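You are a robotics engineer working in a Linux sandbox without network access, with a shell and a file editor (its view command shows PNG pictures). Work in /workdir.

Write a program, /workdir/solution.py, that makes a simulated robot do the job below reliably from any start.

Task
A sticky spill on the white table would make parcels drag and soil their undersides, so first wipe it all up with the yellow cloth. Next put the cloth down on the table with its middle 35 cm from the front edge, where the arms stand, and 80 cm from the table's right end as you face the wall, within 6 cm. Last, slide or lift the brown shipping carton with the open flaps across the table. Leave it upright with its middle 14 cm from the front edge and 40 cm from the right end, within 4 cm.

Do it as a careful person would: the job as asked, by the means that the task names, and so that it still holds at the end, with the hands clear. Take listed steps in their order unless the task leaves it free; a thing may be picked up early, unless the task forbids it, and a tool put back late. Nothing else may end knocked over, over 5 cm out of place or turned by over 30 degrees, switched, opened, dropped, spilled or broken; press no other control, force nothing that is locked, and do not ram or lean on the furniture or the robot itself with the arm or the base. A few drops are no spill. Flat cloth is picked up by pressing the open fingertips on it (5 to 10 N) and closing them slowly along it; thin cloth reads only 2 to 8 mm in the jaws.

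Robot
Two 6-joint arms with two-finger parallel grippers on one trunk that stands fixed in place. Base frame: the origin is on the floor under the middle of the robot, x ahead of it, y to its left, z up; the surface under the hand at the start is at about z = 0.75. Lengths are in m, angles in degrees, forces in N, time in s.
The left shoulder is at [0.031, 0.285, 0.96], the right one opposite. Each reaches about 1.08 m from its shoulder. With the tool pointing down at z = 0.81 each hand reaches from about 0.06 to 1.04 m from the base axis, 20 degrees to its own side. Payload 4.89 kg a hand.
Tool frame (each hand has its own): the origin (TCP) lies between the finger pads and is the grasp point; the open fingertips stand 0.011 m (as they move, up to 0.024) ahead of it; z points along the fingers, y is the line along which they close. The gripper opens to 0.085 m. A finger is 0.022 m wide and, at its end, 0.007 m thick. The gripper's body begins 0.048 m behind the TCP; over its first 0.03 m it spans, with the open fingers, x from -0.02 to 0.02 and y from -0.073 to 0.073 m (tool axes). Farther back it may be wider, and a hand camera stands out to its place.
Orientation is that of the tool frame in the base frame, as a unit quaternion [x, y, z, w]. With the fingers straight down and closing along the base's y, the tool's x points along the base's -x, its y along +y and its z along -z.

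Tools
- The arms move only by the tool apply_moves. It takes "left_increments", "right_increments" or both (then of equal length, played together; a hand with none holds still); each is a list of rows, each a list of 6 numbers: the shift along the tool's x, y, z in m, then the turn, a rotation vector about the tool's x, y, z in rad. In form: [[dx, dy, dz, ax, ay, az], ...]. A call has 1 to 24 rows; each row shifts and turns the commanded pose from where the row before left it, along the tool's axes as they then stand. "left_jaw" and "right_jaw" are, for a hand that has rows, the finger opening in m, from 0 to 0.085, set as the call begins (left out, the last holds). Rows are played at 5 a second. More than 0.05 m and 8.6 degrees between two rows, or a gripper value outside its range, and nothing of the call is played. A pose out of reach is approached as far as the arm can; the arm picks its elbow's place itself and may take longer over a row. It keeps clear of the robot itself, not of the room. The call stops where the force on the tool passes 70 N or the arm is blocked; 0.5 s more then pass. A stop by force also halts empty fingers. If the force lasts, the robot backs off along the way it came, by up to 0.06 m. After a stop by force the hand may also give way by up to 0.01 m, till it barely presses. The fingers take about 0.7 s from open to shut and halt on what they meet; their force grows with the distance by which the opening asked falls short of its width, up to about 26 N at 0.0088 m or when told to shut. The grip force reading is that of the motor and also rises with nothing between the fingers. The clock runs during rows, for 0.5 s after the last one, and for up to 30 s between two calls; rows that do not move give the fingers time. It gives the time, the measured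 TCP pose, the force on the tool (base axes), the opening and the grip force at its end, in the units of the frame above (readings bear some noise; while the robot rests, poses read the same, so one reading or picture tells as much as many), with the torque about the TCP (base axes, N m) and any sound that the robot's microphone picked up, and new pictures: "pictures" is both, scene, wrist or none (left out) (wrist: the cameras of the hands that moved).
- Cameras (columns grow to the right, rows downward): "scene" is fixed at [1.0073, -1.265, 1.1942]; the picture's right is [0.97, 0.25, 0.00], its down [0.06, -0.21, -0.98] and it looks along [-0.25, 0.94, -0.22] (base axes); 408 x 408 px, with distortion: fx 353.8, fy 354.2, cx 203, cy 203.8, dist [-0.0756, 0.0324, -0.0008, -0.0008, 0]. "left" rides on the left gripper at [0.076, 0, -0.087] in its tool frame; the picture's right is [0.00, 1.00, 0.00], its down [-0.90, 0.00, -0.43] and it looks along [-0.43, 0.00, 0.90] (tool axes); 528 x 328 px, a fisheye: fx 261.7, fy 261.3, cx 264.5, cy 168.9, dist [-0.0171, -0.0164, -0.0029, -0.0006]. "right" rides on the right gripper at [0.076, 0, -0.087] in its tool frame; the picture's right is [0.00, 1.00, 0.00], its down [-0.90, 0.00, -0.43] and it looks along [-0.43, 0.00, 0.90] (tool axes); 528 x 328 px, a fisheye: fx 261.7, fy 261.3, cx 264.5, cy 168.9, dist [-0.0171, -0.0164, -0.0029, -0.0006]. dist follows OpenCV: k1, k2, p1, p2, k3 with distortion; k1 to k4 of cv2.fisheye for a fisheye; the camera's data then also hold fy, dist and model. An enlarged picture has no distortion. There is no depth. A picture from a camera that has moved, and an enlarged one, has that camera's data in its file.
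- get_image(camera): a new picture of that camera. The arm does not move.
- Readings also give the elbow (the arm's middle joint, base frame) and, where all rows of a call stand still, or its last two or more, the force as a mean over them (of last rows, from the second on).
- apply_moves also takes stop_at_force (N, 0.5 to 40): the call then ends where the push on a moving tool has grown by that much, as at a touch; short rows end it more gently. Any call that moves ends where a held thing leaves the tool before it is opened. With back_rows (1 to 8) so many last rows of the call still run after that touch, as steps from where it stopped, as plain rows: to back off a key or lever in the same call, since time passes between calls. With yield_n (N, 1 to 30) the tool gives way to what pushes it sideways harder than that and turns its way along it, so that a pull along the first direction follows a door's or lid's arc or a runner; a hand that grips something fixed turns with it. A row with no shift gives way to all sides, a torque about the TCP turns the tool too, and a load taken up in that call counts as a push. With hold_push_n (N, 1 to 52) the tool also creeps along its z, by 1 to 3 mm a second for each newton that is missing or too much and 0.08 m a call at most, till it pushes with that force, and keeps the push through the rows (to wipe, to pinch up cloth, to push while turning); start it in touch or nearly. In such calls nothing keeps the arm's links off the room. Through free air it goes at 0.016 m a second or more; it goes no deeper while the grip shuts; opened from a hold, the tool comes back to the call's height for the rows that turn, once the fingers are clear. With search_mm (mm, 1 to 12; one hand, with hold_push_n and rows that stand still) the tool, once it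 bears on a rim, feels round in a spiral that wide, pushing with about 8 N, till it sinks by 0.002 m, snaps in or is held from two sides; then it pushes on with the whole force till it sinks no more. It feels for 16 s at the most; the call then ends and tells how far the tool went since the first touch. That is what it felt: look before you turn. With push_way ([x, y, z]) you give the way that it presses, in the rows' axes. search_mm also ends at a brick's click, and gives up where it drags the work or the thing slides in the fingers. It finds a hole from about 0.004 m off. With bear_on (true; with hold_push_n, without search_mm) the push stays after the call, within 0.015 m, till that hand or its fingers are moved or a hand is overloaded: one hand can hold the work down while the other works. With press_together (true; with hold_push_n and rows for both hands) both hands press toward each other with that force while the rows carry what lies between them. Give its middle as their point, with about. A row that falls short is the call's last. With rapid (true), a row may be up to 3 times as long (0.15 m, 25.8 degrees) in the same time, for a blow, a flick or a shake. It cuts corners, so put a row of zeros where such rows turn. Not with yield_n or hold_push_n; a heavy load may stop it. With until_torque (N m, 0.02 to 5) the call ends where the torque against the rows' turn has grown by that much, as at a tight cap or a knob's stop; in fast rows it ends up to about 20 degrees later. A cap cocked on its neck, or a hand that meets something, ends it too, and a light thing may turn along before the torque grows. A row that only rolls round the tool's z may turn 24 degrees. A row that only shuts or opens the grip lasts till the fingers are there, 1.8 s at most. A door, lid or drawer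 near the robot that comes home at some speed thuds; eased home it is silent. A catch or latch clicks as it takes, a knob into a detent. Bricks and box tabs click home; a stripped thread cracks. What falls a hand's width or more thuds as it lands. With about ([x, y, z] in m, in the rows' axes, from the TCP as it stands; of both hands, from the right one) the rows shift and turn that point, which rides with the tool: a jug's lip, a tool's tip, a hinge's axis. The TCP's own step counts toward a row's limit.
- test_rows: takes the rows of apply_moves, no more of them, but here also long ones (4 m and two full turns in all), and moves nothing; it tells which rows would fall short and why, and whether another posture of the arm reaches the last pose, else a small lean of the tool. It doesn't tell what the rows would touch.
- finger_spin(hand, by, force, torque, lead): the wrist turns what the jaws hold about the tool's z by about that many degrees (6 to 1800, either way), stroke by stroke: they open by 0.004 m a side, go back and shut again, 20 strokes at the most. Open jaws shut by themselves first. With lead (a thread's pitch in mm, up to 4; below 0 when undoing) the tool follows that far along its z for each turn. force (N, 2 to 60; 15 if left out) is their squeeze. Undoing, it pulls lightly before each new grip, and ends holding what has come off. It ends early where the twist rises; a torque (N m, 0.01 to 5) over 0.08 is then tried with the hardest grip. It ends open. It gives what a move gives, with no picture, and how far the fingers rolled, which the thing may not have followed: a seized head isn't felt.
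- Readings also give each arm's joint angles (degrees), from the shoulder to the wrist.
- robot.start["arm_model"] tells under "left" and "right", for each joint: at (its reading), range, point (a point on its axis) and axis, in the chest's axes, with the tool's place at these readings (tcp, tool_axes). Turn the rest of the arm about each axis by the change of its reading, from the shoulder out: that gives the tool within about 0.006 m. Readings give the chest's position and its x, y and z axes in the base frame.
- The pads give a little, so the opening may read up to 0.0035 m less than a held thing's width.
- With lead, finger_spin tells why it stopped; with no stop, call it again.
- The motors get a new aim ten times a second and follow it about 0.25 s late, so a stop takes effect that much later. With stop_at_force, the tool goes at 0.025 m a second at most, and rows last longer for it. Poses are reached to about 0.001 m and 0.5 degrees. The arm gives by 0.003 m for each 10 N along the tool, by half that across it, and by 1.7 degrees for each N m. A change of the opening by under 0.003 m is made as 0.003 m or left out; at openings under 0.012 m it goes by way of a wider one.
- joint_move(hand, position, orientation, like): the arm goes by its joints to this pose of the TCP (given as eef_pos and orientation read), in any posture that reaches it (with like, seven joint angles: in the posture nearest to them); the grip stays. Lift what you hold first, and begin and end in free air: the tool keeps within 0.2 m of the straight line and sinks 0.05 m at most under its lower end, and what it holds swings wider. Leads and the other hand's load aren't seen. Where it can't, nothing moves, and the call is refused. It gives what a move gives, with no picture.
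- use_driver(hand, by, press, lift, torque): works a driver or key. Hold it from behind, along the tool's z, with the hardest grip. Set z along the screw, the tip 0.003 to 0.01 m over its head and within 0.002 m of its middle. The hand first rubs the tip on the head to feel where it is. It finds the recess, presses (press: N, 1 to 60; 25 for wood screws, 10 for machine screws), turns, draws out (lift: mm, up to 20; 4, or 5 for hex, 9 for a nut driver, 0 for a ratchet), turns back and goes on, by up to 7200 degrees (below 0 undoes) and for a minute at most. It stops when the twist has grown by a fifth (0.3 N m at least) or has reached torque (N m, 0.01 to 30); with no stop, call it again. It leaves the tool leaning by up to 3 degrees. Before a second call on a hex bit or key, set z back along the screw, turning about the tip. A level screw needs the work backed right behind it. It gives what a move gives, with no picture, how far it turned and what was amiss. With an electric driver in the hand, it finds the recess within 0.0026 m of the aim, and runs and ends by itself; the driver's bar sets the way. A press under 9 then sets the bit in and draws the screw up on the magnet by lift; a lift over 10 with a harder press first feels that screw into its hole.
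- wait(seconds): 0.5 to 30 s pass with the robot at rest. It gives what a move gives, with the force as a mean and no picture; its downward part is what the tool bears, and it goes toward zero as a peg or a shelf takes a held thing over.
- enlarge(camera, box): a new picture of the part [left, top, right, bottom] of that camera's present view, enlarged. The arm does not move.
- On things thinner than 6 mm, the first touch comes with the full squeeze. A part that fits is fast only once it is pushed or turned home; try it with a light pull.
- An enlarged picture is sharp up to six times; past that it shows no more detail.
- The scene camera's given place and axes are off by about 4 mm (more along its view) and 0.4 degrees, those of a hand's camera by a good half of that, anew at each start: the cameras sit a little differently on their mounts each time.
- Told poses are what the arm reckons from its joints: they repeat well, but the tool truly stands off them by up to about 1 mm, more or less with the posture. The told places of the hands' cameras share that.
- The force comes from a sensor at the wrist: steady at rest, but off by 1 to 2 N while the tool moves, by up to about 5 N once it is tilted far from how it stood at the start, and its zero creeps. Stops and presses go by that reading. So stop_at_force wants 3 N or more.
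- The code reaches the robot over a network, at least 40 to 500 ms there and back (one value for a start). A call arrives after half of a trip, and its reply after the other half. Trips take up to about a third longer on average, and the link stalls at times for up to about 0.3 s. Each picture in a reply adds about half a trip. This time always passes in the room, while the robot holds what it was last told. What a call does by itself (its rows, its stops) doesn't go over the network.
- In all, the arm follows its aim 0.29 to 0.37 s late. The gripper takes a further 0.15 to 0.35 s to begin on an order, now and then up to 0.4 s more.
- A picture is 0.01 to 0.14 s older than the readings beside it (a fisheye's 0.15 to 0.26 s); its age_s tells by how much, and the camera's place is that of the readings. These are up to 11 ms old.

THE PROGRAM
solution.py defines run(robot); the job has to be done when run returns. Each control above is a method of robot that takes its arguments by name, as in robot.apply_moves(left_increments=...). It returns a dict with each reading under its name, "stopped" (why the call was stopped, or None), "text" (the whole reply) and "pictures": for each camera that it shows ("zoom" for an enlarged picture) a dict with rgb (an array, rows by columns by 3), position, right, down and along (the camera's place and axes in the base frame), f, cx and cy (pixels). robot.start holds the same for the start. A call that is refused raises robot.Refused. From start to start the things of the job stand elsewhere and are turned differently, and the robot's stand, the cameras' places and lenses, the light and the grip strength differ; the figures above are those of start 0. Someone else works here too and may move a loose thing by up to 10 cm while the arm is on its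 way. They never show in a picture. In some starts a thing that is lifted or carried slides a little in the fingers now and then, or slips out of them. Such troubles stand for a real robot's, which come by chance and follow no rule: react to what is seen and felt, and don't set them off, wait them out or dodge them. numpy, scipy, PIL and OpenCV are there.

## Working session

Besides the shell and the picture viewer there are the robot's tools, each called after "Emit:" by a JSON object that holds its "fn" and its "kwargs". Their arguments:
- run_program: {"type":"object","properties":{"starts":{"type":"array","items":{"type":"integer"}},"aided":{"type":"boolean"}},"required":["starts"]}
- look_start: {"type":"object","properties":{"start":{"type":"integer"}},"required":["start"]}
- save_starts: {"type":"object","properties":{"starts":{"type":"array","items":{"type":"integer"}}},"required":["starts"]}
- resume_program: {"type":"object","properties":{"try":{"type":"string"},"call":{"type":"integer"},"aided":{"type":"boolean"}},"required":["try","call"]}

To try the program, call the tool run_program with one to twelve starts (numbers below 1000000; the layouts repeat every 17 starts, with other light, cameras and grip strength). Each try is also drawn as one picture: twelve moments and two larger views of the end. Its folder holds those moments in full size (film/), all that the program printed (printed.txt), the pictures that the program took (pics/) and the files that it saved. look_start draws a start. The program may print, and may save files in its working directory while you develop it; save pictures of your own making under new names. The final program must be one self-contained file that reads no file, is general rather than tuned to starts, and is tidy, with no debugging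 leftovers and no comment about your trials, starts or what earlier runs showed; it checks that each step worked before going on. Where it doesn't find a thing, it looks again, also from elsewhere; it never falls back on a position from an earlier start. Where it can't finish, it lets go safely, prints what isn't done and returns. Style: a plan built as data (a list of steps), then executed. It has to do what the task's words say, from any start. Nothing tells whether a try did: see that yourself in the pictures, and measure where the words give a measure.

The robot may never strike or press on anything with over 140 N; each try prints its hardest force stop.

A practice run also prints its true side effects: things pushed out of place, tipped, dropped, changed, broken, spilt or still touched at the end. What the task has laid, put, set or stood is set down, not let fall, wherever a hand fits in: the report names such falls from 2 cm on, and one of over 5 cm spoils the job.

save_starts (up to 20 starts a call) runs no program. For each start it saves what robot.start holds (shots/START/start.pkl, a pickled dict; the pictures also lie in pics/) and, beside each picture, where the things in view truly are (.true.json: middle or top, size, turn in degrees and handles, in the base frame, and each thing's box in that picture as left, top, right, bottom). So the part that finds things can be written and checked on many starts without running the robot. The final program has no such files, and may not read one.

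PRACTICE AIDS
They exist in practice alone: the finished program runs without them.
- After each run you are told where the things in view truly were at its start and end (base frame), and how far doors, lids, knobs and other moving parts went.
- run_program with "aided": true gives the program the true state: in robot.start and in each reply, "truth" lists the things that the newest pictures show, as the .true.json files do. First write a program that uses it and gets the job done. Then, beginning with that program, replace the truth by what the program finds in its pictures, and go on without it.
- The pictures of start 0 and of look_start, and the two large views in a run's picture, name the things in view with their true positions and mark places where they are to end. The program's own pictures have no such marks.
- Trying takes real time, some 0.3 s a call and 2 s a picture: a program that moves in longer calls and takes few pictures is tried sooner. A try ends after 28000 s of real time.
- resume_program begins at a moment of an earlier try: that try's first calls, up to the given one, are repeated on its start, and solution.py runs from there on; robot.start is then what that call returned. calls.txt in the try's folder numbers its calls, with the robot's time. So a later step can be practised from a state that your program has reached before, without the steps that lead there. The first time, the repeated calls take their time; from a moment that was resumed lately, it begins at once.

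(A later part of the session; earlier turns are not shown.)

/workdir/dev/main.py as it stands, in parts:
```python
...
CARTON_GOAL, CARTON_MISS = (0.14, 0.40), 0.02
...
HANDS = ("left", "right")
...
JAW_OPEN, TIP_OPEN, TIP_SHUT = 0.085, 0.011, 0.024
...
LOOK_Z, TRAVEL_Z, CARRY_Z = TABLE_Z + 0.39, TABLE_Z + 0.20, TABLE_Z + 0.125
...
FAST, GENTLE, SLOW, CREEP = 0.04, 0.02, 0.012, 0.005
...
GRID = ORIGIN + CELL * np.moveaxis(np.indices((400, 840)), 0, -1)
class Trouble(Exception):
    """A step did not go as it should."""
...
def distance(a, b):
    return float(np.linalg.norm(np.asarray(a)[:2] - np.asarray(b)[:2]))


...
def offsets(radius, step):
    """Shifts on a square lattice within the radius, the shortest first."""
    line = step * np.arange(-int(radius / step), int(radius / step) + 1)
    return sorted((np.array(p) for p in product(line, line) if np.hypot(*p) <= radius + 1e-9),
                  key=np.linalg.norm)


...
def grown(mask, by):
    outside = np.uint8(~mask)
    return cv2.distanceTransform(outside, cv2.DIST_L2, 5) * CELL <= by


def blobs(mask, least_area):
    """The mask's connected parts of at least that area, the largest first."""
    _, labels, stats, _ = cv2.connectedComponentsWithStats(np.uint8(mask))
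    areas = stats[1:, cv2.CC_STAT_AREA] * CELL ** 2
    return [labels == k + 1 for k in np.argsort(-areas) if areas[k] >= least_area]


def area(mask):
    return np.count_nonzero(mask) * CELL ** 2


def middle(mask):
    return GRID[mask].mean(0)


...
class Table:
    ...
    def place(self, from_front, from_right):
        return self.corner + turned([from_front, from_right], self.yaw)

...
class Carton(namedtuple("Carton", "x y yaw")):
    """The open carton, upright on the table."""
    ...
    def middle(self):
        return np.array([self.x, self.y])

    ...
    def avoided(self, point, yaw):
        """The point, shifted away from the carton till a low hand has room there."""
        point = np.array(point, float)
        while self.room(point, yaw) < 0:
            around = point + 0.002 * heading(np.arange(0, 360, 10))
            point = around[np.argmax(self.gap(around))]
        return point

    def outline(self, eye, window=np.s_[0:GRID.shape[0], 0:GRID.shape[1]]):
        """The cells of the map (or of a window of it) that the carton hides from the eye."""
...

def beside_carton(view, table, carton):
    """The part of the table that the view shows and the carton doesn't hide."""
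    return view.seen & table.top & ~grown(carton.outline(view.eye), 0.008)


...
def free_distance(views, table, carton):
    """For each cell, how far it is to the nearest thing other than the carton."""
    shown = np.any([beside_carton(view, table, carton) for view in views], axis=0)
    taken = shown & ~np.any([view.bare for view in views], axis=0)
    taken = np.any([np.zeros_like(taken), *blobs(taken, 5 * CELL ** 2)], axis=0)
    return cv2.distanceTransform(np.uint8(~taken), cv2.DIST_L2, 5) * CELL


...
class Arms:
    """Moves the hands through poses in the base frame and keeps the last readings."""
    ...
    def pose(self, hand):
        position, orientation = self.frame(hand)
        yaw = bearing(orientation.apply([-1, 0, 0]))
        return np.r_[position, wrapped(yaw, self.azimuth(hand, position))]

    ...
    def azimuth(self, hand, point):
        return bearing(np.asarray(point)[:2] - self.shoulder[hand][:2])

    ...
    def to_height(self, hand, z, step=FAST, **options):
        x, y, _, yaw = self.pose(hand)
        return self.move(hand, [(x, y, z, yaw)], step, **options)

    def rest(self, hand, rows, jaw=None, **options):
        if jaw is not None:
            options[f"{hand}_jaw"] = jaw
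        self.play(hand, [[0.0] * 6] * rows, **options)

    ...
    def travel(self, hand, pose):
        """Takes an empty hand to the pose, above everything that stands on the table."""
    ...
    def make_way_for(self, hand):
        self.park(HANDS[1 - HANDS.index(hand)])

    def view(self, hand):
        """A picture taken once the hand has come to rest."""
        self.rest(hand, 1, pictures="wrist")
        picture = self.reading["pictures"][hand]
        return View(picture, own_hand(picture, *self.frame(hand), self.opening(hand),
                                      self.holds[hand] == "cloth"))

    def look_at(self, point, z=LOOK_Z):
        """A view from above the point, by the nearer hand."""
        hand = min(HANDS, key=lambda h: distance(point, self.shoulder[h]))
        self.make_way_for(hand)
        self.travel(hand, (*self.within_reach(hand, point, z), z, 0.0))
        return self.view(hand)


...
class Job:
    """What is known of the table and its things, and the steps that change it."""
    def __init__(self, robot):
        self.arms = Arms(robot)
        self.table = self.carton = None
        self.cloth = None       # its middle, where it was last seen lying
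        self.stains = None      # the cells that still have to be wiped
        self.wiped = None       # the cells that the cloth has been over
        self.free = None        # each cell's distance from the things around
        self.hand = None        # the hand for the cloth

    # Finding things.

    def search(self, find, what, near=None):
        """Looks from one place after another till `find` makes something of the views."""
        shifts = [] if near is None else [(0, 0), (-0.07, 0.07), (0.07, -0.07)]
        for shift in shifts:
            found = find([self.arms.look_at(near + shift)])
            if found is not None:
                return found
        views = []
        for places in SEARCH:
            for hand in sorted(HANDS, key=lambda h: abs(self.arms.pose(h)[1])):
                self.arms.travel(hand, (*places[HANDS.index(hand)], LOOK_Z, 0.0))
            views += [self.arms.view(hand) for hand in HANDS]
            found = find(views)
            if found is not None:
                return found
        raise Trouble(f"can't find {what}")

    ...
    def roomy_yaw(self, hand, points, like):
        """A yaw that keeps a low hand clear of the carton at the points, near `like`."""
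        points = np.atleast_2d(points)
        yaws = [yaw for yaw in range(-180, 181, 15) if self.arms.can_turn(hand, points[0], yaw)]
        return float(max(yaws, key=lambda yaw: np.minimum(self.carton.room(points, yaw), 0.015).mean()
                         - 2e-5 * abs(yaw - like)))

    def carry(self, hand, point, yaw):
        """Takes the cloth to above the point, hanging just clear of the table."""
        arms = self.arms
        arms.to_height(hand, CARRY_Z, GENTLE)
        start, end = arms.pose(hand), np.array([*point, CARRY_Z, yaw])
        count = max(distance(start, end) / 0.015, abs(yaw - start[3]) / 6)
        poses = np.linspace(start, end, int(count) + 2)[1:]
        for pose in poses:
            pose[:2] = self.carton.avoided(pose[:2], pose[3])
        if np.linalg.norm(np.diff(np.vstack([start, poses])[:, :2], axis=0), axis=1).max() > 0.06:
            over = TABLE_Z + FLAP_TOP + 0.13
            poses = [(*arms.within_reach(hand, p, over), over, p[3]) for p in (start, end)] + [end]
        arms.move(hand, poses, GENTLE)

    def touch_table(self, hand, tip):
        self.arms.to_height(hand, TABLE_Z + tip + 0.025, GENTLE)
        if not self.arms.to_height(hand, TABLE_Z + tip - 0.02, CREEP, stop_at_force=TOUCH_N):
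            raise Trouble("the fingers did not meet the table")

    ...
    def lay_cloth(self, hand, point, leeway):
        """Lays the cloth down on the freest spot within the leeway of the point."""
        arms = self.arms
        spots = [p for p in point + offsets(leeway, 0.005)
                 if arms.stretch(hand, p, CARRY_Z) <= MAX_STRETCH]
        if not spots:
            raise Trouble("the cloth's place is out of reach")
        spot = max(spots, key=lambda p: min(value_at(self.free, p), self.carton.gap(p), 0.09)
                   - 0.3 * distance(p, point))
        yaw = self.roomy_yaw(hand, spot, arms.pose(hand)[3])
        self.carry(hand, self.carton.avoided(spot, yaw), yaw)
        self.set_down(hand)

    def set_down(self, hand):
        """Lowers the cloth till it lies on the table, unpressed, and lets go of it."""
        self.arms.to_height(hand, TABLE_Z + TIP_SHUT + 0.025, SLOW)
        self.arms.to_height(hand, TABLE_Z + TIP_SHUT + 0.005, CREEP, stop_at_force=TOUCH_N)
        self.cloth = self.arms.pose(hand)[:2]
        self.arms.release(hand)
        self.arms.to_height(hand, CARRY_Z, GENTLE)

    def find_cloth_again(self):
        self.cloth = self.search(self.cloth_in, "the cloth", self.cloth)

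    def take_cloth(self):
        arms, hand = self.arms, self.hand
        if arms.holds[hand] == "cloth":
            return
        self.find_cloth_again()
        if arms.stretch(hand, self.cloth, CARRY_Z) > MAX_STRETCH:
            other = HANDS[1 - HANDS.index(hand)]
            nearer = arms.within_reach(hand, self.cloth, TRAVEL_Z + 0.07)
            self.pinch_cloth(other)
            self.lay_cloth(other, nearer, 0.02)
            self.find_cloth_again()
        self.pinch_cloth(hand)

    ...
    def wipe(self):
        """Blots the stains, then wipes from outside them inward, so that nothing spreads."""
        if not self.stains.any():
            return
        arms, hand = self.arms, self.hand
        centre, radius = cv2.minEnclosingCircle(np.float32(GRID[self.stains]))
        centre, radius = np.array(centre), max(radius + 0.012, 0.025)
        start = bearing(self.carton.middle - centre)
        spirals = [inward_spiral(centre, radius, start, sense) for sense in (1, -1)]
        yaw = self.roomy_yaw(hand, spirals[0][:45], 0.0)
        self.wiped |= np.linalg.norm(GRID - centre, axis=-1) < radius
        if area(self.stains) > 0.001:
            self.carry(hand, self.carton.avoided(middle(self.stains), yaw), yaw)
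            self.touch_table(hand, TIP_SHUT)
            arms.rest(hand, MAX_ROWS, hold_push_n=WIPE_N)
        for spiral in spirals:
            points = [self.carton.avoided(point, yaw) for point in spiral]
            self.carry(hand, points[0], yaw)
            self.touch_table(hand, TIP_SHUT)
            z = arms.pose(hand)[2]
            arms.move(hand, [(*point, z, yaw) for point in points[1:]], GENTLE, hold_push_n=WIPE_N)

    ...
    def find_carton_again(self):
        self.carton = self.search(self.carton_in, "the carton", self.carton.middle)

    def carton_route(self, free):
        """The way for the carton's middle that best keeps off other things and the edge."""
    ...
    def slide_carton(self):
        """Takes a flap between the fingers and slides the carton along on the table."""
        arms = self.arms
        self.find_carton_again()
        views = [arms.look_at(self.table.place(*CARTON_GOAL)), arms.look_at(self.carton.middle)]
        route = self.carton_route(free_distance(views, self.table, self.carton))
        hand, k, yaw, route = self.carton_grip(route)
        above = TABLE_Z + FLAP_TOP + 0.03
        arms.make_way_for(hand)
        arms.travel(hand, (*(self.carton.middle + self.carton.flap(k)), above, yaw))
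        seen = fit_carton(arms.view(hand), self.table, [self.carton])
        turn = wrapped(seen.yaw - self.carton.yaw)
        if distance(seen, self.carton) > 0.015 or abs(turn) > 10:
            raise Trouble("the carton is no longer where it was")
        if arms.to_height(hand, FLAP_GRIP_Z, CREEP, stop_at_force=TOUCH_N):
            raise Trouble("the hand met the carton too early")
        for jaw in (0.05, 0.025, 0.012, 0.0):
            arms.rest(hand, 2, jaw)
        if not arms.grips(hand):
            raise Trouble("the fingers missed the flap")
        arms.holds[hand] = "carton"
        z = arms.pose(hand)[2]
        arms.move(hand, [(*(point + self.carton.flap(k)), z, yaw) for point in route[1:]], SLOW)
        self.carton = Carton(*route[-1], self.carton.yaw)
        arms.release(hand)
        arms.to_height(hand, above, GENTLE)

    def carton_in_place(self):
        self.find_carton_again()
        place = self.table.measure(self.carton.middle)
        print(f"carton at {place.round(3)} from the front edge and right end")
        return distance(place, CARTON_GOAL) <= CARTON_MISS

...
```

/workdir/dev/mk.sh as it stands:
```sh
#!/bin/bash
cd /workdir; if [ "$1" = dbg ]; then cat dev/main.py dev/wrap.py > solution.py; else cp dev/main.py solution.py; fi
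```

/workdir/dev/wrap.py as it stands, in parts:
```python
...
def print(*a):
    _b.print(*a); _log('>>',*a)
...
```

```bash
cd /workdir
cp dev/main.py dev/main_v1.py
python - <<'E'
s=open('dev/main.py').read()
def rep(a,b):
    global s
    assert s.count(a)==1,(s.count(a),a)
    s=s.replace(a,b)

rep('''def beside_carton(view, table, carton):''','''def carton_came_near(view, table, carton, apart):
    """Whether a low view shows a large brown patch close by that the carton can't explain."""
    leeway = [Carton(*(carton.middle + shift), carton.yaw) for shift in offsets(0.015, 0.01)]
    explained = np.any([near.outline(view.eye) for near in leeway], axis=0)
    close = np.linalg.norm(GRID - view.eye[:2], axis=-1) < 0.3
    strange = view.brown & table.top & close & ~grown(explained | apart, 0.008)
    return bool(blobs(ndimage.binary_opening(strange, iterations=3), 0.003))


def beside_carton(view, table, carton):''')

rep('''        self.hand = None        # the hand for the cloth
''','''        self.hand = None        # the hand for the cloth
        self.views = []         # the views of the last search
''')
rep('''            found = find([self.arms.look_at(near + shift)])
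            if found is not None:
                return found
        views = []
''','''            self.views = [self.arms.look_at(near + shift)]
            if (found := find(self.views)) is not None:
                return found
        self.views = []
''')
rep('''            views += [self.arms.view(hand) for hand in HANDS]
            found = find(views)
            if found is not None:
                return found
''','''            self.views += [self.arms.view(hand) for hand in HANDS]
            if (found := find(self.views)) is not None:
                return found
''')
rep('''    def touch_table(self, hand, tip):''','''    def bring_cloth(self, hand, point, yaw):
        """Carries the cloth there and looks; lays it back if the carton has come in the way."""
        self.carry(hand, point, yaw)
        if carton_came_near(self.arms.view(hand), self.table, self.carton, self.stains):
            self.carry(hand, self.cloth, self.roomy_yaw(hand, self.cloth, yaw))
            self.set_down(hand)
            raise Trouble("the carton is no longer where it was")

    def touch_table(self, hand, tip):''')
rep('''        self.carry(hand, self.carton.avoided(spot, yaw), yaw)
''','''        self.bring_cloth(hand, self.carton.avoided(spot, yaw), yaw)
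''')
rep('''            self.carry(hand, self.carton.avoided(middle(self.stains), yaw), yaw)
''','''            self.bring_cloth(hand, self.carton.avoided(middle(self.stains), yaw), yaw)
''')
rep('''            self.carry(hand, points[0], yaw)
''','''            self.bring_cloth(hand, points[0], yaw)
''')
rep('''            return
        self.find_cloth_again()
        if arms.stretch''','''            return
        self.find_carton_again()
        self.find_cloth_again()
        if arms.stretch''')
rep('''        arms = self.arms
        self.find_carton_again()
        views = [arms.look_at(self.table.place(*CARTON_GOAL)), arms.look_at(self.carton.middle)]
        route = self.carton_route(free_distance(views, self.table, self.carton))
''','''        arms = self.arms
        ahead = arms.look_at(self.table.place(*CARTON_GOAL))
        if self.carton_in_place():
            return
        route = self.carton_route(free_distance([ahead, *self.views], self.table, self.carton))
''')
open('dev/main.py','w').write(s)
E
cat > dev/fault.py <<'E'


# ---- fault injection (development only), chosen by the carton's true start position
FAULTS = __FAULTS__
LAY = {0:(.587,.227),1:(.586,.41),3:(.587,.187),4:(.531,.22),5:(.473,.268),6:(.668,.187),7:(.565,.518),9:(.575,.314),10:(.533,.184),11:(.584,.429),12:(.638,.331),13:(.716,.492),14:(.67,.44),15:(.538,.281),16:(.542,.486)}
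_run2 = run
def run(robot):
    c=[t for t in robot.start['truth'] if t['name']=='mailing carton'][0]['centre']
    lay=min(LAY,key=lambda k:distance(LAY[k],c))
    if distance(LAY[lay],c)>0.005: lay='other'
    todo=list(FAULTS.get(lay,[])); print('FAULTS',lay,todo)
    count={}
    def due(kind):
        count[kind]=count.get(kind,0)+1
        for f in todo:
            if f[0]==kind and f[1]==count[kind]:
                print('   INJECT',f); return f
    o_pinch=Job.pinch_cloth
    def drag(job,hand,shift):
        a=job.arms; a.make_way_for(hand); a.travel(hand,(*job.cloth,CARRY_Z,0.0 if abs(shift[0])>abs(shift[1]) else a.azimuth(hand,job.cloth)*0+0.0))
        job.touch_table(hand,TIP_OPEN); a.rest(hand,3,hold_push_n=4)
        p=a.pose(hand); a.move(hand,[(*(p[:2]+shift),p[2],p[3])],0.008,hold_push_n=4); a.to_height(hand,CARRY_Z,GENTLE)
    def pinch(job,hand):
        f=due('dragcloth')
        if f: drag(job,f[3] if len(f)>3 else hand,np.array(f[2]))
        o_pinch(job,hand)
    Job.pinch_cloth=pinch
    o_carry=Job.carry
    def carry(job,hand,point,yaw):
        f=due('slip')
        if f:
            a=job.arms; p=a.pose(hand)
            o_carry(job,hand,p[:2]+f[2]*(np.array(point)-p[:2]),p[3])
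            a.holds[hand]=None; a.rest(hand,4,0.03); a.rest(hand,4,0.0); a.holds[hand]='cloth'
        o_carry(job,hand,point,yaw)
    Job.carry=carry
    o_wipe=Job.wipe
    def wipe(job):
        f=due('belief_wipe')
        if f: job.carton=Carton(*(np.array(job.carton)+f[2]))
        f=due('halfwipe')
        if f: job.stains=job.stains&(GRID[...,1]<middle(job.stains)[1]-0.025); job.wiped|=grown(job.stains,0.05)
        o_wipe(job)
    Job.wipe=wipe
    o_put=Job.lay_cloth
    def put(job,*a):
        f=due('belief_put')
        if f: job.carton=Carton(*(np.array(job.carton)+f[2]))
        f=due('put_off')
        if f: a=(a[0],a[1]+f[2],a[2])
        o_put(job,*a)
    Job.lay_cloth=put
    o_route=Job.carton_route
    def route(job,free):
        f=due('belief_grip')
        if f: job.carton=Carton(*(np.array(job.carton)+f[2]))
        r=o_route(job,free)
        f=due('short')
        if f: r[-1]+=f[2]
        return r
    Job.carton_route=route
    o_move=Arms.move
    def move(a,hand,poses,step=FAST,**k):
        if a.holds[hand]=='carton':
            f=due('cartonslip')
            if f:
                o_move(a,hand,poses[:len(poses)//2],step); a.holds[hand]=None; a.rest(hand,3,0.03)
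                p=a.pose(hand); o_move(a,hand,[p+[0,0,0.06,0]],GENTLE); a.rest(hand,4,0.0); a.holds[hand]='carton'
                a.rest(hand,1)
        return o_move(a,hand,poses,step,**k)
    Arms.move=move
    o_ci=Job.cloth_in
    def ci(job,v):
        return None if due('blind_cloth') else o_ci(job,v)
    Job.cloth_in=ci
    o_near=carton_came_near
    def near(view,table,carton,apart):
        leeway=[Carton(*(carton.middle+s),carton.yaw) for s in offsets(0.015,0.01)]
        ex=np.any([n.outline(view.eye) for n in leeway],axis=0); close=np.linalg.norm(GRID-view.eye[:2],axis=-1)<0.3
        b=blobs(ndimage.binary_opening(view.brown&table.top&close&~grown(ex|apart,0.008),iterations=3),0)
        print('   strange cm2',[round(area(x)*1e4) for x in b[:3]])
        return o_near(view,table,carton,apart)
    globals()['carton_came_near']=near
    _run2(robot)
E
cat > dev/mkf.sh <<'E'
#!/bin/bash
cd /workdir; python - "$1" <<'P'
import sys
open('solution.py','w').write(open('dev/main.py').read()+open('dev/wrap.py').read()+open('dev/fault.py').read().replace('__FAULTS__',sys.argv[1]))
P
E
chmod +x dev/mkf.sh
dev/mkf.sh "{3:[('dragcloth',1,(-0.02,-0.1),'right'),('cartonslip',1)], 5:[('slip',1,0.5),('belief_grip',1,(0.03,0.09,0))], 10:[('belief_wipe',1,(0.0,0.08,0)),('short',1,(0.0,0.035))], 6:[('slip',3,0.5),('belief_put',1,(-0.03,0.08,0))], 9:[('dragcloth',1,(0.0,0.1)),('put_off',1,(-0.06,-0.05))]}"; python -c "import ast;ast.parse(open('solution.py').read())"
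```

```text
(no output)
```

Emit:
{"fn": "run_program", "kwargs": {"starts": [3,5,10,6,9], "aided": true}}

```text
start 3: the program ran to its end; ended at 369 s after 150 calls; force stops 0; side effects: none; picture: runs/012_start3/film.png
truly, at the start (base frame, m): polishing cloth middle [0.653, -0.253, 0.751], its own corners [[0.575, -0.179, 0.751], [0.581, -0.326, 0.753], [0.728, -0.324, 0.753], [0.722, -0.177, 0.751]], 100% lying open; white table top top [1.03, 0.27, 0.75], turned -90.0 degrees; mailing carton middle [0.587, 0.187, 0.781], turned 70.0 degrees; table front strip top [0.625, 0.05, 0.75], turned -90.0 degrees; mailing carton front flap middle [0.648, 0.165, 0.848], turned to 6.0 degrees (shut -90.0, open 60.0); mailing carton right flap middle [0.615, 0.267, 0.843], turned to 5.0 degrees (shut -90.0, open 60.0); mailing carton back flap middle [0.527, 0.208, 0.848], turned to 4.0 degrees (shut -90.0, open 60.0); mailing carton left flap middle [0.558, 0.106, 0.843], turned to 7.0 degrees (shut -90.0, open 60.0); postal scale tare button middle [0.794, -0.335, 0.769], slid to -0.0 (shut 0.0, open 0.002); pen middle [0.815, -0.425, 0.755], turned -30.0 degrees; tiny string bell middle [0.913, 0.304, 0.761], turned to 0.1 degrees (shut 0.0, open 360.0); tiny chain bell middle [0.925, 0.167, 0.756], turned to 0.0 degrees (shut 0.0, open 360.0); postal scale middle [0.88, -0.28, 0.759], turned -90.0 degrees; packing card middle [0.83, -0.56, 0.75], turned -93.0 degrees
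truly, at the end (base frame, m): polishing cloth middle [0.831, 0.072, 0.759], its own corners [[0.791, 0.132, 0.751], [0.802, 0.033, 0.751], [0.85, 0.027, 0.751], [0.863, 0.094, 0.751]], 37% lying open; white table top top [1.03, 0.27, 0.75], turned -90.0 degrees; mailing carton middle [0.631, -0.335, 0.781], turned 68.0 degrees; table front strip top [0.625, 0.05, 0.75], turned -90.0 degrees; mailing carton left flap middle [0.601, -0.411, 0.844], turned to 0.1 degrees (shut -90.0, open 60.0); mailing carton back flap middle [0.572, -0.311, 0.848], turned to 4.0 degrees (shut -90.0, open 60.0)
truly, parts that move: mailing carton front flap turns from -90 (shut) to 60 (open) degrees: 6 at the start, 6 to 6 on the way, 6 at the end; mailing carton right flap turns from -90 (shut) to 60 (open) degrees: 5 at the start, 5 to 5.4 on the way, 5.4 at the end; mailing carton back flap turns from -90 (shut) to 60 (open) degrees: 4 at the start, 4 to 4 on the way, 4 at the end; mailing carton left flap turns from -90 (shut) to 60 (open) degrees: 7 at the start, -15.8 to 7 on the way, 0.1 at the end; postal scale tare button slides from 0 (shut) to 2 (open) mm: -0 at the start, -0 to -0 on the way, -0 at the end; tiny string bell turns from 0 (shut) to 360 (open) degrees: 0.1 at the start, 0.1 to 0.1 on the way, 0.1 at the end; tiny chain bell turns from 0 (shut) to 360 (open) degrees: 0 at the start, 0 to 0 on the way, 0 at the end; medium chain bell turns from 0 (shut) to 360 (open) degrees: -1.3 at the start, -1.3 to -1.3 on the way, -1.3 at the end
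FAULTS 3 [('dragcloth', 1, (-0.02, -0.1), 'right'), ('cartonslip', 1)]
table corner [ 0.486 -0.735], cloth [ 0.653 -0.254], spill [ 0.67  -0.052], carton [ 0.582  0.187 74.   ]
find the things: done
   INJECT ('dragcloth', 1, (-0.02, -0.1), 'right')
pick up the cloth: the cloth is no longer where it was
   strange cm2 []
pick up the cloth: done
   strange cm2 []
   strange cm2 []
   strange cm2 []
stains left: 0.0 cm2
wipe up the spill: done
   strange cm2 [5]
cloth at [0.337 0.811] from the front edge and right end
put the cloth down: done
stains left: 0.0 cm2
see that the table is clean: done
carton at [0.096 0.921] from the front edge and right end
   INJECT ('cartonslip', 1)
slide the carton: the carton has left the right hand
carton at [0.122 0.702] from the front edge and right end
carton at [0.146 0.404] from the front edge and right end
slide the carton: done
cloth at [0.338 0.811] from the front edge and right end
see that the cloth is still in place: done
clear the hands: done
The job is done.

start 5: the program ran to its end; ended at 301 s after 126 calls; force stops 0; side effects: none; picture: runs/012_start5/film.png
truly, at the start (base frame, m): polishing cloth middle [0.553, -0.153, 0.751], its own corners [[0.475, -0.079, 0.751], [0.481, -0.226, 0.753], [0.628, -0.224, 0.753], [0.622, -0.077, 0.751]], 100% lying open; white table top top [0.93, 0.37, 0.75], turned -90.0 degrees; mailing carton middle [0.473, 0.268, 0.781], turned 97.0 degrees; table front strip top [0.525, 0.15, 0.75], turned -90.0 degrees; mailing carton front flap middle [0.538, 0.276, 0.848], turned to 6.0 degrees (shut -90.0, open 60.0); mailing carton right flap middle [0.462, 0.352, 0.843], turned to 5.0 degrees (shut -90.0, open 60.0); mailing carton left flap middle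 [0.484, 0.183, 0.843], turned to 7.0 degrees (shut -90.0, open 60.0); postal scale tare button middle [0.694, -0.235, 0.769], slid to -0.0 (shut 0.0, open 0.002); mailing carton back flap middle [0.409, 0.26, 0.848], turned to 4.0 degrees (shut -90.0, open 60.0); postal scale middle [0.78, -0.18, 0.759], turned -90.0 degrees; pen middle [0.715, -0.325, 0.755], turned -30.0 degrees; tiny chain bell middle [0.825, 0.267, 0.756], turned to 0.0 degrees (shut 0.0, open 360.0); tiny string bell middle [0.813, 0.404, 0.761], turned to 0.1 degrees (shut 0.0, open 360.0); packing card middle [0.73, -0.46, 0.75], turned -93.0 degrees
truly, at the end (base frame, m): polishing cloth middle [0.734, 0.167, 0.761], its own corners [[0.701, 0.131, 0.752], [0.7, 0.128, 0.753], [0.751, 0.125, 0.765], [0.764, 0.177, 0.751]], 30% lying open; white table top top [0.93, 0.37, 0.75], turned -90.0 degrees; mailing carton middle [0.531, -0.235, 0.781], turned 98.0 degrees; table front strip top [0.525, 0.15, 0.75], turned -90.0 degrees; mailing carton left flap middle [0.543, -0.32, 0.843], turned to 7.3 degrees (shut -90.0, open 60.0)
truly, parts that move: mailing carton front flap turns from -90 (shut) to 60 (open) degrees: 6 at the start, 6 to 6 on the way, 6 at the end; mailing carton right flap turns from -90 (shut) to 60 (open) degrees: 5 at the start, -0.1 to 5 on the way, 0.1 at the end; mailing carton left flap turns from -90 (shut) to 60 (open) degrees: 7 at the start, 7 to 7.3 on the way, 7.3 at the end; postal scale tare button slides from 0 (shut) to 2 (open) mm: -0 at the start, -0 to -0 on the way, -0 at the end; mailing carton back flap turns from -90 (shut) to 60 (open) degrees: 4 at the start, 4 to 4 on the way, 4 at the end; tiny chain bell turns from 0 (shut) to 360 (open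) degrees: 0 at the start, 0 to 0 on the way, 0 at the end; tiny string bell turns from 0 (shut) to 360 (open) degrees: 0.1 at the start, 0.1 to 0.1 on the way, 0.1 at the end; medium chain bell turns from 0 (shut) to 360 (open) degrees: -1.3 at the start, -1.3 to -1.3 on the way, -1.3 at the end
FAULTS 5 [('slip', 1, 0.5), ('belief_grip', 1, (0.03, 0.09, 0))]
table corner [ 0.387 -0.635], cloth [ 0.552 -0.155], spill [0.571 0.043], carton [ 0.471  0.264 97.5  ]
find the things: done
pick up the cloth: done
   INJECT ('slip', 1, 0.5)
wipe up the spill: the cloth has left the left hand
pick up the cloth: done
   strange cm2 []
   strange cm2 []
   strange cm2 []
stains left: 0.0 cm2
wipe up the spill: done
   strange cm2 [9]
cloth at [0.342 0.795] from the front edge and right end
put the cloth down: done
stains left: 0.0 cm2
see that the table is clean: done
carton at [0.083 0.896] from the front edge and right end
   INJECT ('belief_grip', 1, (0.03, 0.09, 0))
slide the carton: the carton is no longer where it was
carton at [0.082 0.899] from the front edge and right end
carton at [0.146 0.395] from the front edge and right end
slide the carton: done
cloth at [0.342 0.795] from the front edge and right end
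see that the cloth is still in place: done
clear the hands: done
The job is done.

start 10: the program ran to its end; ended at 270 s after 109 calls; force stops 0; side effects: none; picture: runs/012_start10/film.png
truly, at the start (base frame, m): polishing cloth middle [0.603, -0.203, 0.751], its own corners [[0.525, -0.129, 0.751], [0.531, -0.276, 0.753], [0.678, -0.274, 0.753], [0.672, -0.127, 0.751]], 100% lying open; white table top top [0.98, 0.32, 0.75], turned -90.0 degrees; mailing carton middle [0.533, 0.184, 0.781], turned -153.0 degrees; table front strip top [0.575, 0.1, 0.75], turned -90.0 degrees; mailing carton front flap middle [0.503, 0.242, 0.848], turned to 6.0 degrees (shut -90.0, open 60.0); mailing carton left flap middle [0.609, 0.223, 0.843], turned to 7.0 degrees (shut -90.0, open 60.0); mailing carton right flap middle [0.458, 0.145, 0.843], turned to 5.0 degrees (shut -90.0, open 60.0); mailing carton back flap middle [0.563, 0.127, 0.848], turned to 4.0 degrees (shut -90.0, open 60.0); postal scale tare button middle [0.744, -0.285, 0.769], slid to -0.0 (shut 0.0, open 0.002); pen middle [0.765, -0.375, 0.755], turned -30.0 degrees; postal scale middle [0.83, -0.23, 0.759], turned -90.0 degrees
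truly, at the end (base frame, m): polishing cloth middle [0.785, 0.112, 0.758], its own corners [[0.755, 0.129, 0.751], [0.76, 0.077, 0.751], [0.837, 0.087, 0.759], [0.811, 0.146, 0.751]], 33% lying open; white table top top [0.98, 0.32, 0.75], turned -90.0 degrees; mailing carton middle [0.578, -0.29, 0.781], turned -155.0 degrees; table front strip top [0.575, 0.1, 0.75], turned -90.0 degrees; mailing carton right flap middle [0.504, -0.324, 0.844], turned to 0.0 degrees (shut -90.0, open 60.0); mailing carton back flap middle [0.606, -0.348, 0.848], turned to 4.0 degrees (shut -90.0, open 60.0)
truly, parts that move: mailing carton front flap turns from -90 (shut) to 60 (open) degrees: 6 at the start, 6 to 6 on the way, 6 at the end; mailing carton left flap turns from -90 (shut) to 60 (open) degrees: 7 at the start, 7 to 7.3 on the way, 7.3 at the end; mailing carton right flap turns from -90 (shut) to 60 (open) degrees: 5 at the start, -0.1 to 5 on the way, 0 at the end; mailing carton back flap turns from -90 (shut) to 60 (open) degrees: 4 at the start, 4 to 4 on the way, 4 at the end; postal scale tare button slides from 0 (shut) to 2 (open) mm: -0 at the start, -0 to -0 on the way, -0 at the end; tiny chain bell turns from 0 (shut) to 360 (open) degrees: 0 at the start, 0 to 0 on the way, 0 at the end; small chain bell turns from 0 (shut) to 360 (open) degrees: -0.2 at the start, -0.2 to -0.2 on the way, -0.2 at the end; medium chain bell turns from 0 (shut) to 360 (open) degrees: -1.3 at the start, -1.3 to -1.3 on the way, -1.3 at the end
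FAULTS 10 [('belief_wipe', 1, (0.0, 0.08, 0)), ('short', 1, (0.0, 0.035))]
table corner [ 0.435 -0.687], cloth [ 0.601 -0.203], spill [ 0.618 -0.   ], carton [ 0.523  0.188 26.5  ]
find the things: done
pick up the cloth: done
   strange cm2 []
   strange cm2 []
   strange cm2 []
stains left: 0.0 cm2
wipe up the spill: done
   strange cm2 []
cloth at [0.352 0.798] from the front edge and right end
put the cloth down: done
stains left: 0.0 cm2
see that the table is clean: done
carton at [0.092 0.874] from the front edge and right end
   INJECT ('short', 1, (0.0, 0.035))
carton at [0.147 0.432] from the front edge and right end
slide the carton: the check failed
carton at [0.146 0.433] from the front edge and right end
carton at [0.145 0.4  ] from the front edge and right end
slide the carton: done
cloth at [0.353 0.799] from the front edge and right end
see that the cloth is still in place: done
clear the hands: done
The job is done.

start 6: the program ran to its end; ended at 549 s after 230 calls; force stops 0; side effects: polish cloth is still touched; picture: runs/012_start6/film.png
truly, at the start (base frame, m): polishing cloth middle [0.603, -0.253, 0.751], its own corners [[0.525, -0.179, 0.751], [0.531, -0.326, 0.753], [0.678, -0.324, 0.753], [0.672, -0.177, 0.751]], 100% lying open; white table top top [0.98, 0.27, 0.75], turned -90.0 degrees; mailing carton middle [0.668, 0.187, 0.781], turned 82.0 degrees; table front strip top [0.575, 0.05, 0.75], turned -90.0 degrees; mailing carton back flap middle [0.605, 0.196, 0.848], turned to 4.0 degrees (shut -90.0, open 60.0); mailing carton left flap middle [0.656, 0.102, 0.843], turned to 7.0 degrees (shut -90.0, open 60.0); mailing carton front flap middle [0.733, 0.178, 0.848], turned to 6.0 degrees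 (shut -90.0, open 60.0); mailing carton right flap middle [0.68, 0.271, 0.843], turned to 5.0 degrees (shut -90.0, open 60.0); postal scale tare button middle [0.744, -0.335, 0.769], slid to -0.0 (shut 0.0, open 0.002); pen middle [0.765, -0.425, 0.755], turned -30.0 degrees; postal scale middle [0.83, -0.28, 0.759], turned -90.0 degrees
truly, at the end (base frame, m): polishing cloth middle [0.617, -0.051, 0.761], its own corners [[0.562, -0.034, 0.755], [0.595, -0.072, 0.751], [0.663, -0.061, 0.751], [0.661, -0.034, 0.752]], 23% lying open; white table top top [0.98, 0.27, 0.75], turned -90.0 degrees; mailing carton middle [0.668, 0.187, 0.781], turned 82.0 degrees; table front strip top [0.575, 0.05, 0.75], turned -90.0 degrees; mailing carton left flap middle [0.656, 0.102, 0.843], turned to 7.0 degrees (shut -90.0, open 60.0); mailing carton back flap middle [0.605, 0.196, 0.848], turned to 4.0 degrees (shut -90.0, open 60.0); mailing carton front flap middle [0.733, 0.178, 0.848], turned to 6.0 degrees (shut -90.0, open 60.0); postal scale tare button middle [0.744, -0.335, 0.769], slid to -0.0 (shut 0.0, open 0.002); postal scale middle [0.83, -0.28, 0.759], turned -90.0 degrees; mailing carton right flap middle [0.68, 0.271, 0.843], turned to 5.0 degrees (shut -90.0, open 60.0); tiny chain bell middle [0.875, 0.167, 0.756], turned to 0.0 degrees (shut 0.0, open 360.0); medium chain bell middle [1.0, 0.047, 0.757], turned to -1.3 degrees (shut 0.0, open 360.0); pen middle [0.765, -0.425, 0.755], turned -30.0 degrees; makeup brush middle [0.99, -0.17, 0.766], turned -10.0 degrees; large chain bell middle [1.033, 0.024, 0.759], turned to 0.3 degrees (shut 0.0, open 360.0); bead chain middle [1.042, -0.027, 0.758], turned -90.0 degrees
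truly, parts that move: mailing carton back flap turns from -90 (shut) to 60 (open) degrees: 4 at the start, 4 to 4 on the way, 4 at the end; mailing carton left flap turns from -90 (shut) to 60 (open) degrees: 7 at the start, 7 to 7 on the way, 7 at the end; mailing carton front flap turns from -90 (shut) to 60 (open) degrees: 6 at the start, 6 to 6 on the way, 6 at the end; mailing carton right flap turns from -90 (shut) to 60 (open) degrees: 5 at the start, 5 to 5 on the way, 5 at the end; postal scale tare button slides from 0 (shut) to 2 (open) mm: -0 at the start, -0 to -0 on the way, -0 at the end; tiny chain bell turns from 0 (shut) to 360 (open) degrees: 0 at the start, 0 to 0 on the way, 0 at the end; medium chain bell turns from 0 (shut) to 360 (open) degrees: -1.3 at the start, -1.3 to -1.3 on the way, -1.3 at the end; small chain bell turns from 0 (shut) to 360 (open) degrees: -0.2 at the start, -0.2 to -0.2 on the way, -0.2 at the end
FAULTS 6 [('slip', 3, 0.5), ('belief_put', 1, (-0.03, 0.08, 0))]
table corner [ 0.438 -0.732], cloth [ 0.602 -0.257], spill [ 0.62  -0.058], carton [ 0.663  0.171 77.   ]
find the things: done
pick up the cloth: done
   strange cm2 []
   strange cm2 []
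   INJECT ('slip', 3, 0.5)
wipe up the spill: the cloth has left the left hand
pick up the cloth: stopped in row 2 (left hand): the held thing left the tool; the commanded pose is now the measured one
pick up the cloth: stopped in row 2 (left hand): the held thing left the tool; the commanded pose is now the measured one
pick up the cloth: stopped in row 2 (left hand): the held thing left the tool; the commanded pose is now the measured one
pick up the cloth: done
   strange cm2 []
   strange cm2 []
   strange cm2 []
stains left: 0.0 cm2
wipe up the spill: done
   INJECT ('belief_put', 1, (-0.03, 0.08, 0))
   strange cm2 [69, 20, 8]
put the cloth down: the carton is no longer where it was
pick up the cloth: stopped in row 1 (left hand): the held thing left the tool; the commanded pose is now the measured one
pick up the cloth: stopped in row 2 (left hand): the held thing left the tool; the commanded pose is now the measured one
pick up the cloth: stopped in row 1 (left hand): the held thing left the tool; the commanded pose is now the measured one
pick up the cloth: stopped in row 2 (left hand): the held thing left the tool; the commanded pose is now the measured one
pick up the cloth: stopped in row 2 (left hand): the held thing left the tool; the commanded pose is now the measured one
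Not done: pick up the cloth; wipe up the spill; put the cloth down; see that the table is clean; slide the carton; see that the cloth is still in place

start 9: the program ran to its end; ended at 423 s after 176 calls; force stops 0; side effects: none; picture: runs/012_start9/film.png
truly, at the start (base frame, m): polishing cloth middle [0.603, -0.153, 0.751], its own corners [[0.525, -0.079, 0.751], [0.531, -0.226, 0.753], [0.678, -0.224, 0.753], [0.672, -0.077, 0.751]], 100% lying open; white table top top [0.98, 0.37, 0.75], turned -90.0 degrees; mailing carton middle [0.575, 0.314, 0.781], turned 129.0 degrees; table front strip top [0.575, 0.15, 0.75], turned -90.0 degrees; mailing carton front flap middle [0.626, 0.355, 0.848], turned to 6.0 degrees (shut -90.0, open 60.0); mailing carton left flap middle [0.629, 0.247, 0.843], turned to 7.0 degrees (shut -90.0, open 60.0); mailing carton back flap middle [0.525, 0.274, 0.848], turned to 4.0 degrees (shut -90.0, open 60.0); mailing carton right flap middle [0.522, 0.38, 0.843], turned to 5.0 degrees (shut -90.0, open 60.0); tiny chain bell middle [0.875, 0.267, 0.756], turned to 0.0 degrees (shut 0.0, open 360.0); tiny string bell middle [0.863, 0.404, 0.761], turned to 0.1 degrees (shut 0.0, open 360.0); postal scale tare button middle [0.744, -0.235, 0.769], slid to -0.0 (shut 0.0, open 0.002); small chain bell middle [0.926, 0.169, 0.756], turned to -0.2 degrees (shut 0.0, open 360.0); mini cow bell clip jaw middle [1.004, 0.251, 0.793], turned to -0.0 degrees (shut 0.0, open 32.0); pen middle [0.765, -0.325, 0.755], turned -30.0 degrees; postal scale middle [0.83, -0.18, 0.759], turned -90.0 degrees; ribbed bell middle [1.005, 0.297, 0.766], turned -42.0 degrees
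truly, at the end (base frame, m): polishing cloth middle [0.727, 0.107, 0.76], its own corners [[0.669, 0.142, 0.76], [0.675, 0.099, 0.751], [0.773, 0.105, 0.759], [0.746, 0.139, 0.751]], 29% lying open; white table top top [0.98, 0.37, 0.75], turned -90.0 degrees; mailing carton middle [0.575, 0.314, 0.781], turned 129.0 degrees; table front strip top [0.575, 0.15, 0.75], turned -90.0 degrees; mailing carton right flap middle [0.522, 0.38, 0.843], turned to 5.0 degrees (shut -90.0, open 60.0); mailing carton front flap middle [0.626, 0.355, 0.848], turned to 6.0 degrees (shut -90.0, open 60.0); mailing carton back flap middle [0.525, 0.274, 0.848], turned to 4.0 degrees (shut -90.0, open 60.0)
truly, parts that move: mailing carton front flap turns from -90 (shut) to 60 (open) degrees: 6 at the start, 6 to 6 on the way, 6 at the end; mailing carton left flap turns from -90 (shut) to 60 (open) degrees: 7 at the start, 7 to 7 on the way, 7 at the end; mailing carton back flap turns from -90 (shut) to 60 (open) degrees: 4 at the start, 4 to 4 on the way, 4 at the end; mailing carton right flap turns from -90 (shut) to 60 (open) degrees: 5 at the start, 5 to 5 on the way, 5 at the end; tiny chain bell turns from 0 (shut) to 360 (open) degrees: 0 at the start, 0 to 0 on the way, 0 at the end; tiny string bell turns from 0 (shut) to 360 (open) degrees: 0.1 at the start, 0.1 to 0.1 on the way, 0.1 at the end; postal scale tare button slides from 0 (shut) to 2 (open) mm: -0 at the start, -0 to -0 on the way, -0 at the end; small chain bell turns from 0 (shut) to 360 (open) degrees: -0.2 at the start, -0.2 to -0.2 on the way, -0.2 at the end
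FAULTS 9 [('dragcloth', 1, (0.0, 0.1)), ('put_off', 1, (-0.06, -0.05))]
table corner [ 0.438 -0.627], cloth [ 0.602 -0.152], spill [0.622 0.047], carton [  0.576   0.313 129.   ]
find the things: done
   INJECT ('dragcloth', 1, (0.0, 0.1))
pick up the cloth: the cloth is no longer where it was
pick up the cloth: done
   strange cm2 []
   strange cm2 []
   strange cm2 []
stains left: 0.0 cm2
wipe up the spill: done
   INJECT ('put_off', 1, (-0.06, -0.05))
   strange cm2 []
cloth at [0.287 0.732] from the front edge and right end
put the cloth down: the check failed
pick up the cloth: stopped in row 1 (left hand): the held thing left the tool; the commanded pose is now the measured one
pick up the cloth: stopped in row 2 (left hand): the held thing left the tool; the commanded pose is now the measured one
pick up the cloth: stopped in row 2 (left hand): the held thing left the tool; the commanded pose is now the measured one
pick up the cloth: stopped in row 1 (left hand): the held thing left the tool; the commanded pose is now the measured one
pick up the cloth: stopped in row 2 (left hand): the held thing left the tool; the commanded pose is now the measured one
pick up the cloth: stopped in row 2 (left hand): the held thing left the tool; the commanded pose is now the measured one
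pick up the cloth: stopped in row 2 (left hand): the held thing left the tool; the commanded pose is now the measured one
Not done: pick up the cloth; wipe up the spill; put the cloth down; see that the table is clean; slide the carton; see that the cloth is still in place
```

```bash
cd /workdir
grep -n "check failed" runs/012_start9/log.txt; awk '/put the cloth down: the check failed/{f=1} f' runs/012_start9/log.txt | cut -c1-175 | sed -n '6,50p'; cat runs/012_start9/calls.txt | sed -n '66,100p' | cut -c1-110
```

```text
126:>> put the cloth down: the check failed
   #84 t224.1 left n7 {} [0.7266, 0.1042, 0.875] F [-0.2, -0.5, -0.6] w 0.0851  
   #85 t225.2 left n1 {'pictures': 'wrist'} [0.7266, 0.1043, 0.8751] F [-0.2, -0.4, -0.6] w 0.0851  
   #86 t227.5 left n5 {} [0.7273, 0.1038, 0.7865] F [-0.1, -0.2, 0.3] w 0.0851  
   #87 t229.9 left n10 {'stop_at_force': 4.0} [0.7274, 0.1039, 0.7606] F [-0.4, 0.1, 0.9] w 0.0851 stopped in row 8 (left hand): the force on the tool changed by as much as wa
   #88 t231.1 left n1 {'pictures': 'wrist'} [0.7274, 0.1039, 0.7607] F [-0.6, 0.2, 0.5] w 0.0851  
   #89 t232.8 left n3 {'hold_push_n': 7.0} [0.7274, 0.1038, 0.7605] F [-2.7, 0.9, 8.7] w 0.0858  
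   #90 t234.6 left n2 {'hold_push_n': 7.0, 'left_jaw': 0.07} [0.7279, 0.1046, 0.7658] F [-0.9, 0.2, 1.5] w 0.0703 stopped in row 1 (left hand): the held thing left the tool; t
>> pick up the cloth: stopped in row 1 (left hand): the held thing left the tool; the commanded pose is now the measured one
   #91 t237.4 left n3 {'left_jaw': 0.03} [0.7289, 0.1048, 0.7733] F [-1.6, 2.0, 16.8] w 0.0297  
   #92 t240.1 left n3 {'left_jaw': 0.085} [0.7292, 0.1052, 0.7733] F [-0.5, -0.3, -0.2] w 0.0851  
   #93 t243.7 left n13 {} [0.5743, 0.3128, 1.1307] F [0.1, -0.5, -0.2] w 0.0851  
   #94 t244.9 left n1 {'pictures': 'wrist'} [0.5745, 0.3126, 1.131] F [0.3, -0.3, 0.0] w 0.0851  
   #95 t248.5 left n7 {} [0.7259, 0.1052, 1.1409] F [0.6, -0.8, -0.9] w 0.0851  
   #96 t250.6 left n1 {'pictures': 'wrist'} [0.7263, 0.1043, 1.1402] F [0.6, -0.4, -0.2] w 0.0851  
   #97 t253.1 left n7 {} [0.7254, 0.1043, 0.8753] F [-0.1, 0.5, 0.1] w 0.0851  
   #98 t254.3 left n1 {'pictures': 'wrist'} [0.7253, 0.1044, 0.8756] F [0.3, 0.3, 0.0] w 0.0851  
   #99 t256.5 left n5 {} [0.7256, 0.1043, 0.7865] F [0.0, 0.2, -0.5] w 0.0851  
   #100 t258.9 left n10 {'stop_at_force': 4.0} [0.7256, 0.1043, 0.761] F [-0.2, -1.3, 1.0] w 0.0851 stopped in row 8 (left hand): the force on the tool changed by as much as w
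   #101 t260.1 left n1 {'pictures': 'wrist'} [0.7256, 0.1044, 0.761] F [-0.2, -0.9, 0.6] w 0.0851  
   #102 t261.9 left n3 {'hold_push_n': 7.0} [0.7256, 0.1047, 0.7607] F [-2.1, 0.6, 7.6] w 0.0858  
   #103 t263.9 left n2 {'hold_push_n': 7.0, 'left_jaw': 0.07} [0.7268, 0.1042, 0.7666] F [-0.4, 0.1, -0.1] w 0.0703 stopped in row 2 (left hand): the held thing left the tool;
>> pick up the cloth: stopped in row 2 (left hand): the held thing left the tool; the commanded pose is now the measured one
   #104 t266.1 left n3 {'left_jaw': 0.03} [0.7273, 0.1039, 0.7732] F [-2.9, 1.8, 11.6] w 0.0304  
   #105 t268.9 left n3 {'left_jaw': 0.085} [0.7271, 0.1039, 0.7732] F [0.4, 0.4, -1.5] w 0.0851  
   #106 t272.6 left n14 {} [0.5773, 0.3143, 1.1338] F [-0.1, 0.1, -0.3] w 0.0851  
   #107 t273.7 left n1 {'pictures': 'wrist'} [0.5775, 0.3141, 1.1338] F [0.1, 0.0, -0.5] w 0.0851  
   #108 t276.7 left n7 {} [0.7245, 0.1042, 1.1403] F [-0.2, 0.7, -0.7] w 0.0851  
   #109 t278.1 left n1 {'pictures': 'wrist'} [0.7244, 0.1044, 1.1403] F [-0.3, 0.4, -1.1] w 0.0851  
   #110 t280.9 left n7 {} [0.7252, 0.1045, 0.8745] F [0.2, -0.2, -0.4] w 0.0851  
   #111 t282.0 left n1 {'pictures': 'wrist'} [0.7252, 0.1045, 0.8745] F [-0.1, -0.3, -0.4] w 0.0851  
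   #112 t284.2 left n5 {} [0.7253, 0.1046, 0.7864] F [0.4, -0.3, 0.8] w 0.0851  
   #113 t286.6 left n10 {'stop_at_force': 4.0} [0.7247, 0.1045, 0.7607] F [-1.0, -0.1, 0.9] w 0.0851 stopped in row 8 (left hand): the force on the tool changed by as much as 
   #114 t287.7 left n1 {'pictures': 'wrist'} [0.7248, 0.1044, 0.7607] F [-0.9, -0.3, 0.4] w 0.0851  
   #115 t289.5 left n3 {'hold_push_n': 7.0} [0.7249, 0.1044, 0.7606] F [-2.9, 0.6, 7.1] w 0.0858  
   #116 t291.4 left n2 {'hold_push_n': 7.0, 'left_jaw': 0.07} [0.7262, 0.1044, 0.7679] F [-1.0, -0.1, -0.8] w 0.0703 stopped in row 2 (left hand): the held thing left the tool
>> pick up the cloth: stopped in row 2 (left hand): the held thing left the tool; the commanded pose is now the measured one
   #117 t293.8 left n3 {'left_jaw': 0.03} [0.7268, 0.1044, 0.7733] F [-2.9, 1.3, 12.8] w 0.0301  
   #118 t296.6 left n3 {'left_jaw': 0.085} [0.7266, 0.1044, 0.7734] F [0.4, 0.1, -0.5] w 0.0851  
   #119 t300.3 left n13 {} [0.576, 0.3124, 1.1339] F [-0.4, -0.8, -0.7] w 0.0851  
   #120 t301.4 left n1 {'pictures': 'wrist'} [0.5761, 0.312, 1.1339] F [-0.4, -0.7, -0.5] w 0.0851  
   #121 t305.1 left n7 {} [0.724, 0.1047, 1.1406] F [0.1, 0.1, 0.4] w 0.0851  
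   #122 t307.1 left n1 {'pictures': 'wrist'} [0.7243, 0.1037, 1.1405] F [0.6, 0.4, 0.3] w 0.0851  
   #123 t309.7 left n7 {} [0.7233, 0.1049, 0.8744] F [-0.2, 0.3, -0.2] w 0.0851  
   #124 t310.8 left n1 {'pictures': 'wrist'} [0.7232, 0.1051, 0.8748] F [-0.3, 0.3, -0.4] w 0.0851  
   #125 t313.0 left n5 {} [0.7229, 0.1055, 0.7859] F [0.5, 0.8, 0.0] w 0.0851  
66 182.2 s apply_moves
67 184.2 s apply_moves
68 187.8 s apply_moves
69 188.9 s apply_moves
70 190.3 s apply_moves
71 195.0 s apply_moves
72 196.2 s apply_moves
73 198.8 s apply_moves
74 200.7 s apply_moves
75 202.8 s apply_moves
76 205.0 s apply_moves
77 206.9 s apply_moves
78 209.3 s apply_moves
79 210.4 s apply_moves
80 213.9 s apply_moves
81 215.9 s apply_moves
82 219.5 s apply_moves
83 221.5 s apply_moves
84 224.1 s apply_moves
85 225.2 s apply_moves
86 227.5 s apply_moves
87 229.9 s apply_moves
88 231.1 s apply_moves
89 232.8 s apply_moves
90 234.6 s apply_moves
91 237.4 s apply_moves
92 240.1 s apply_moves
93 243.7 s apply_moves
94 244.9 s apply_moves
95 248.5 s apply_moves
96 250.6 s apply_moves
97 253.1 s apply_moves
98 254.3 s apply_moves
99 256.5 s apply_moves
100 258.9 s apply_moves
```

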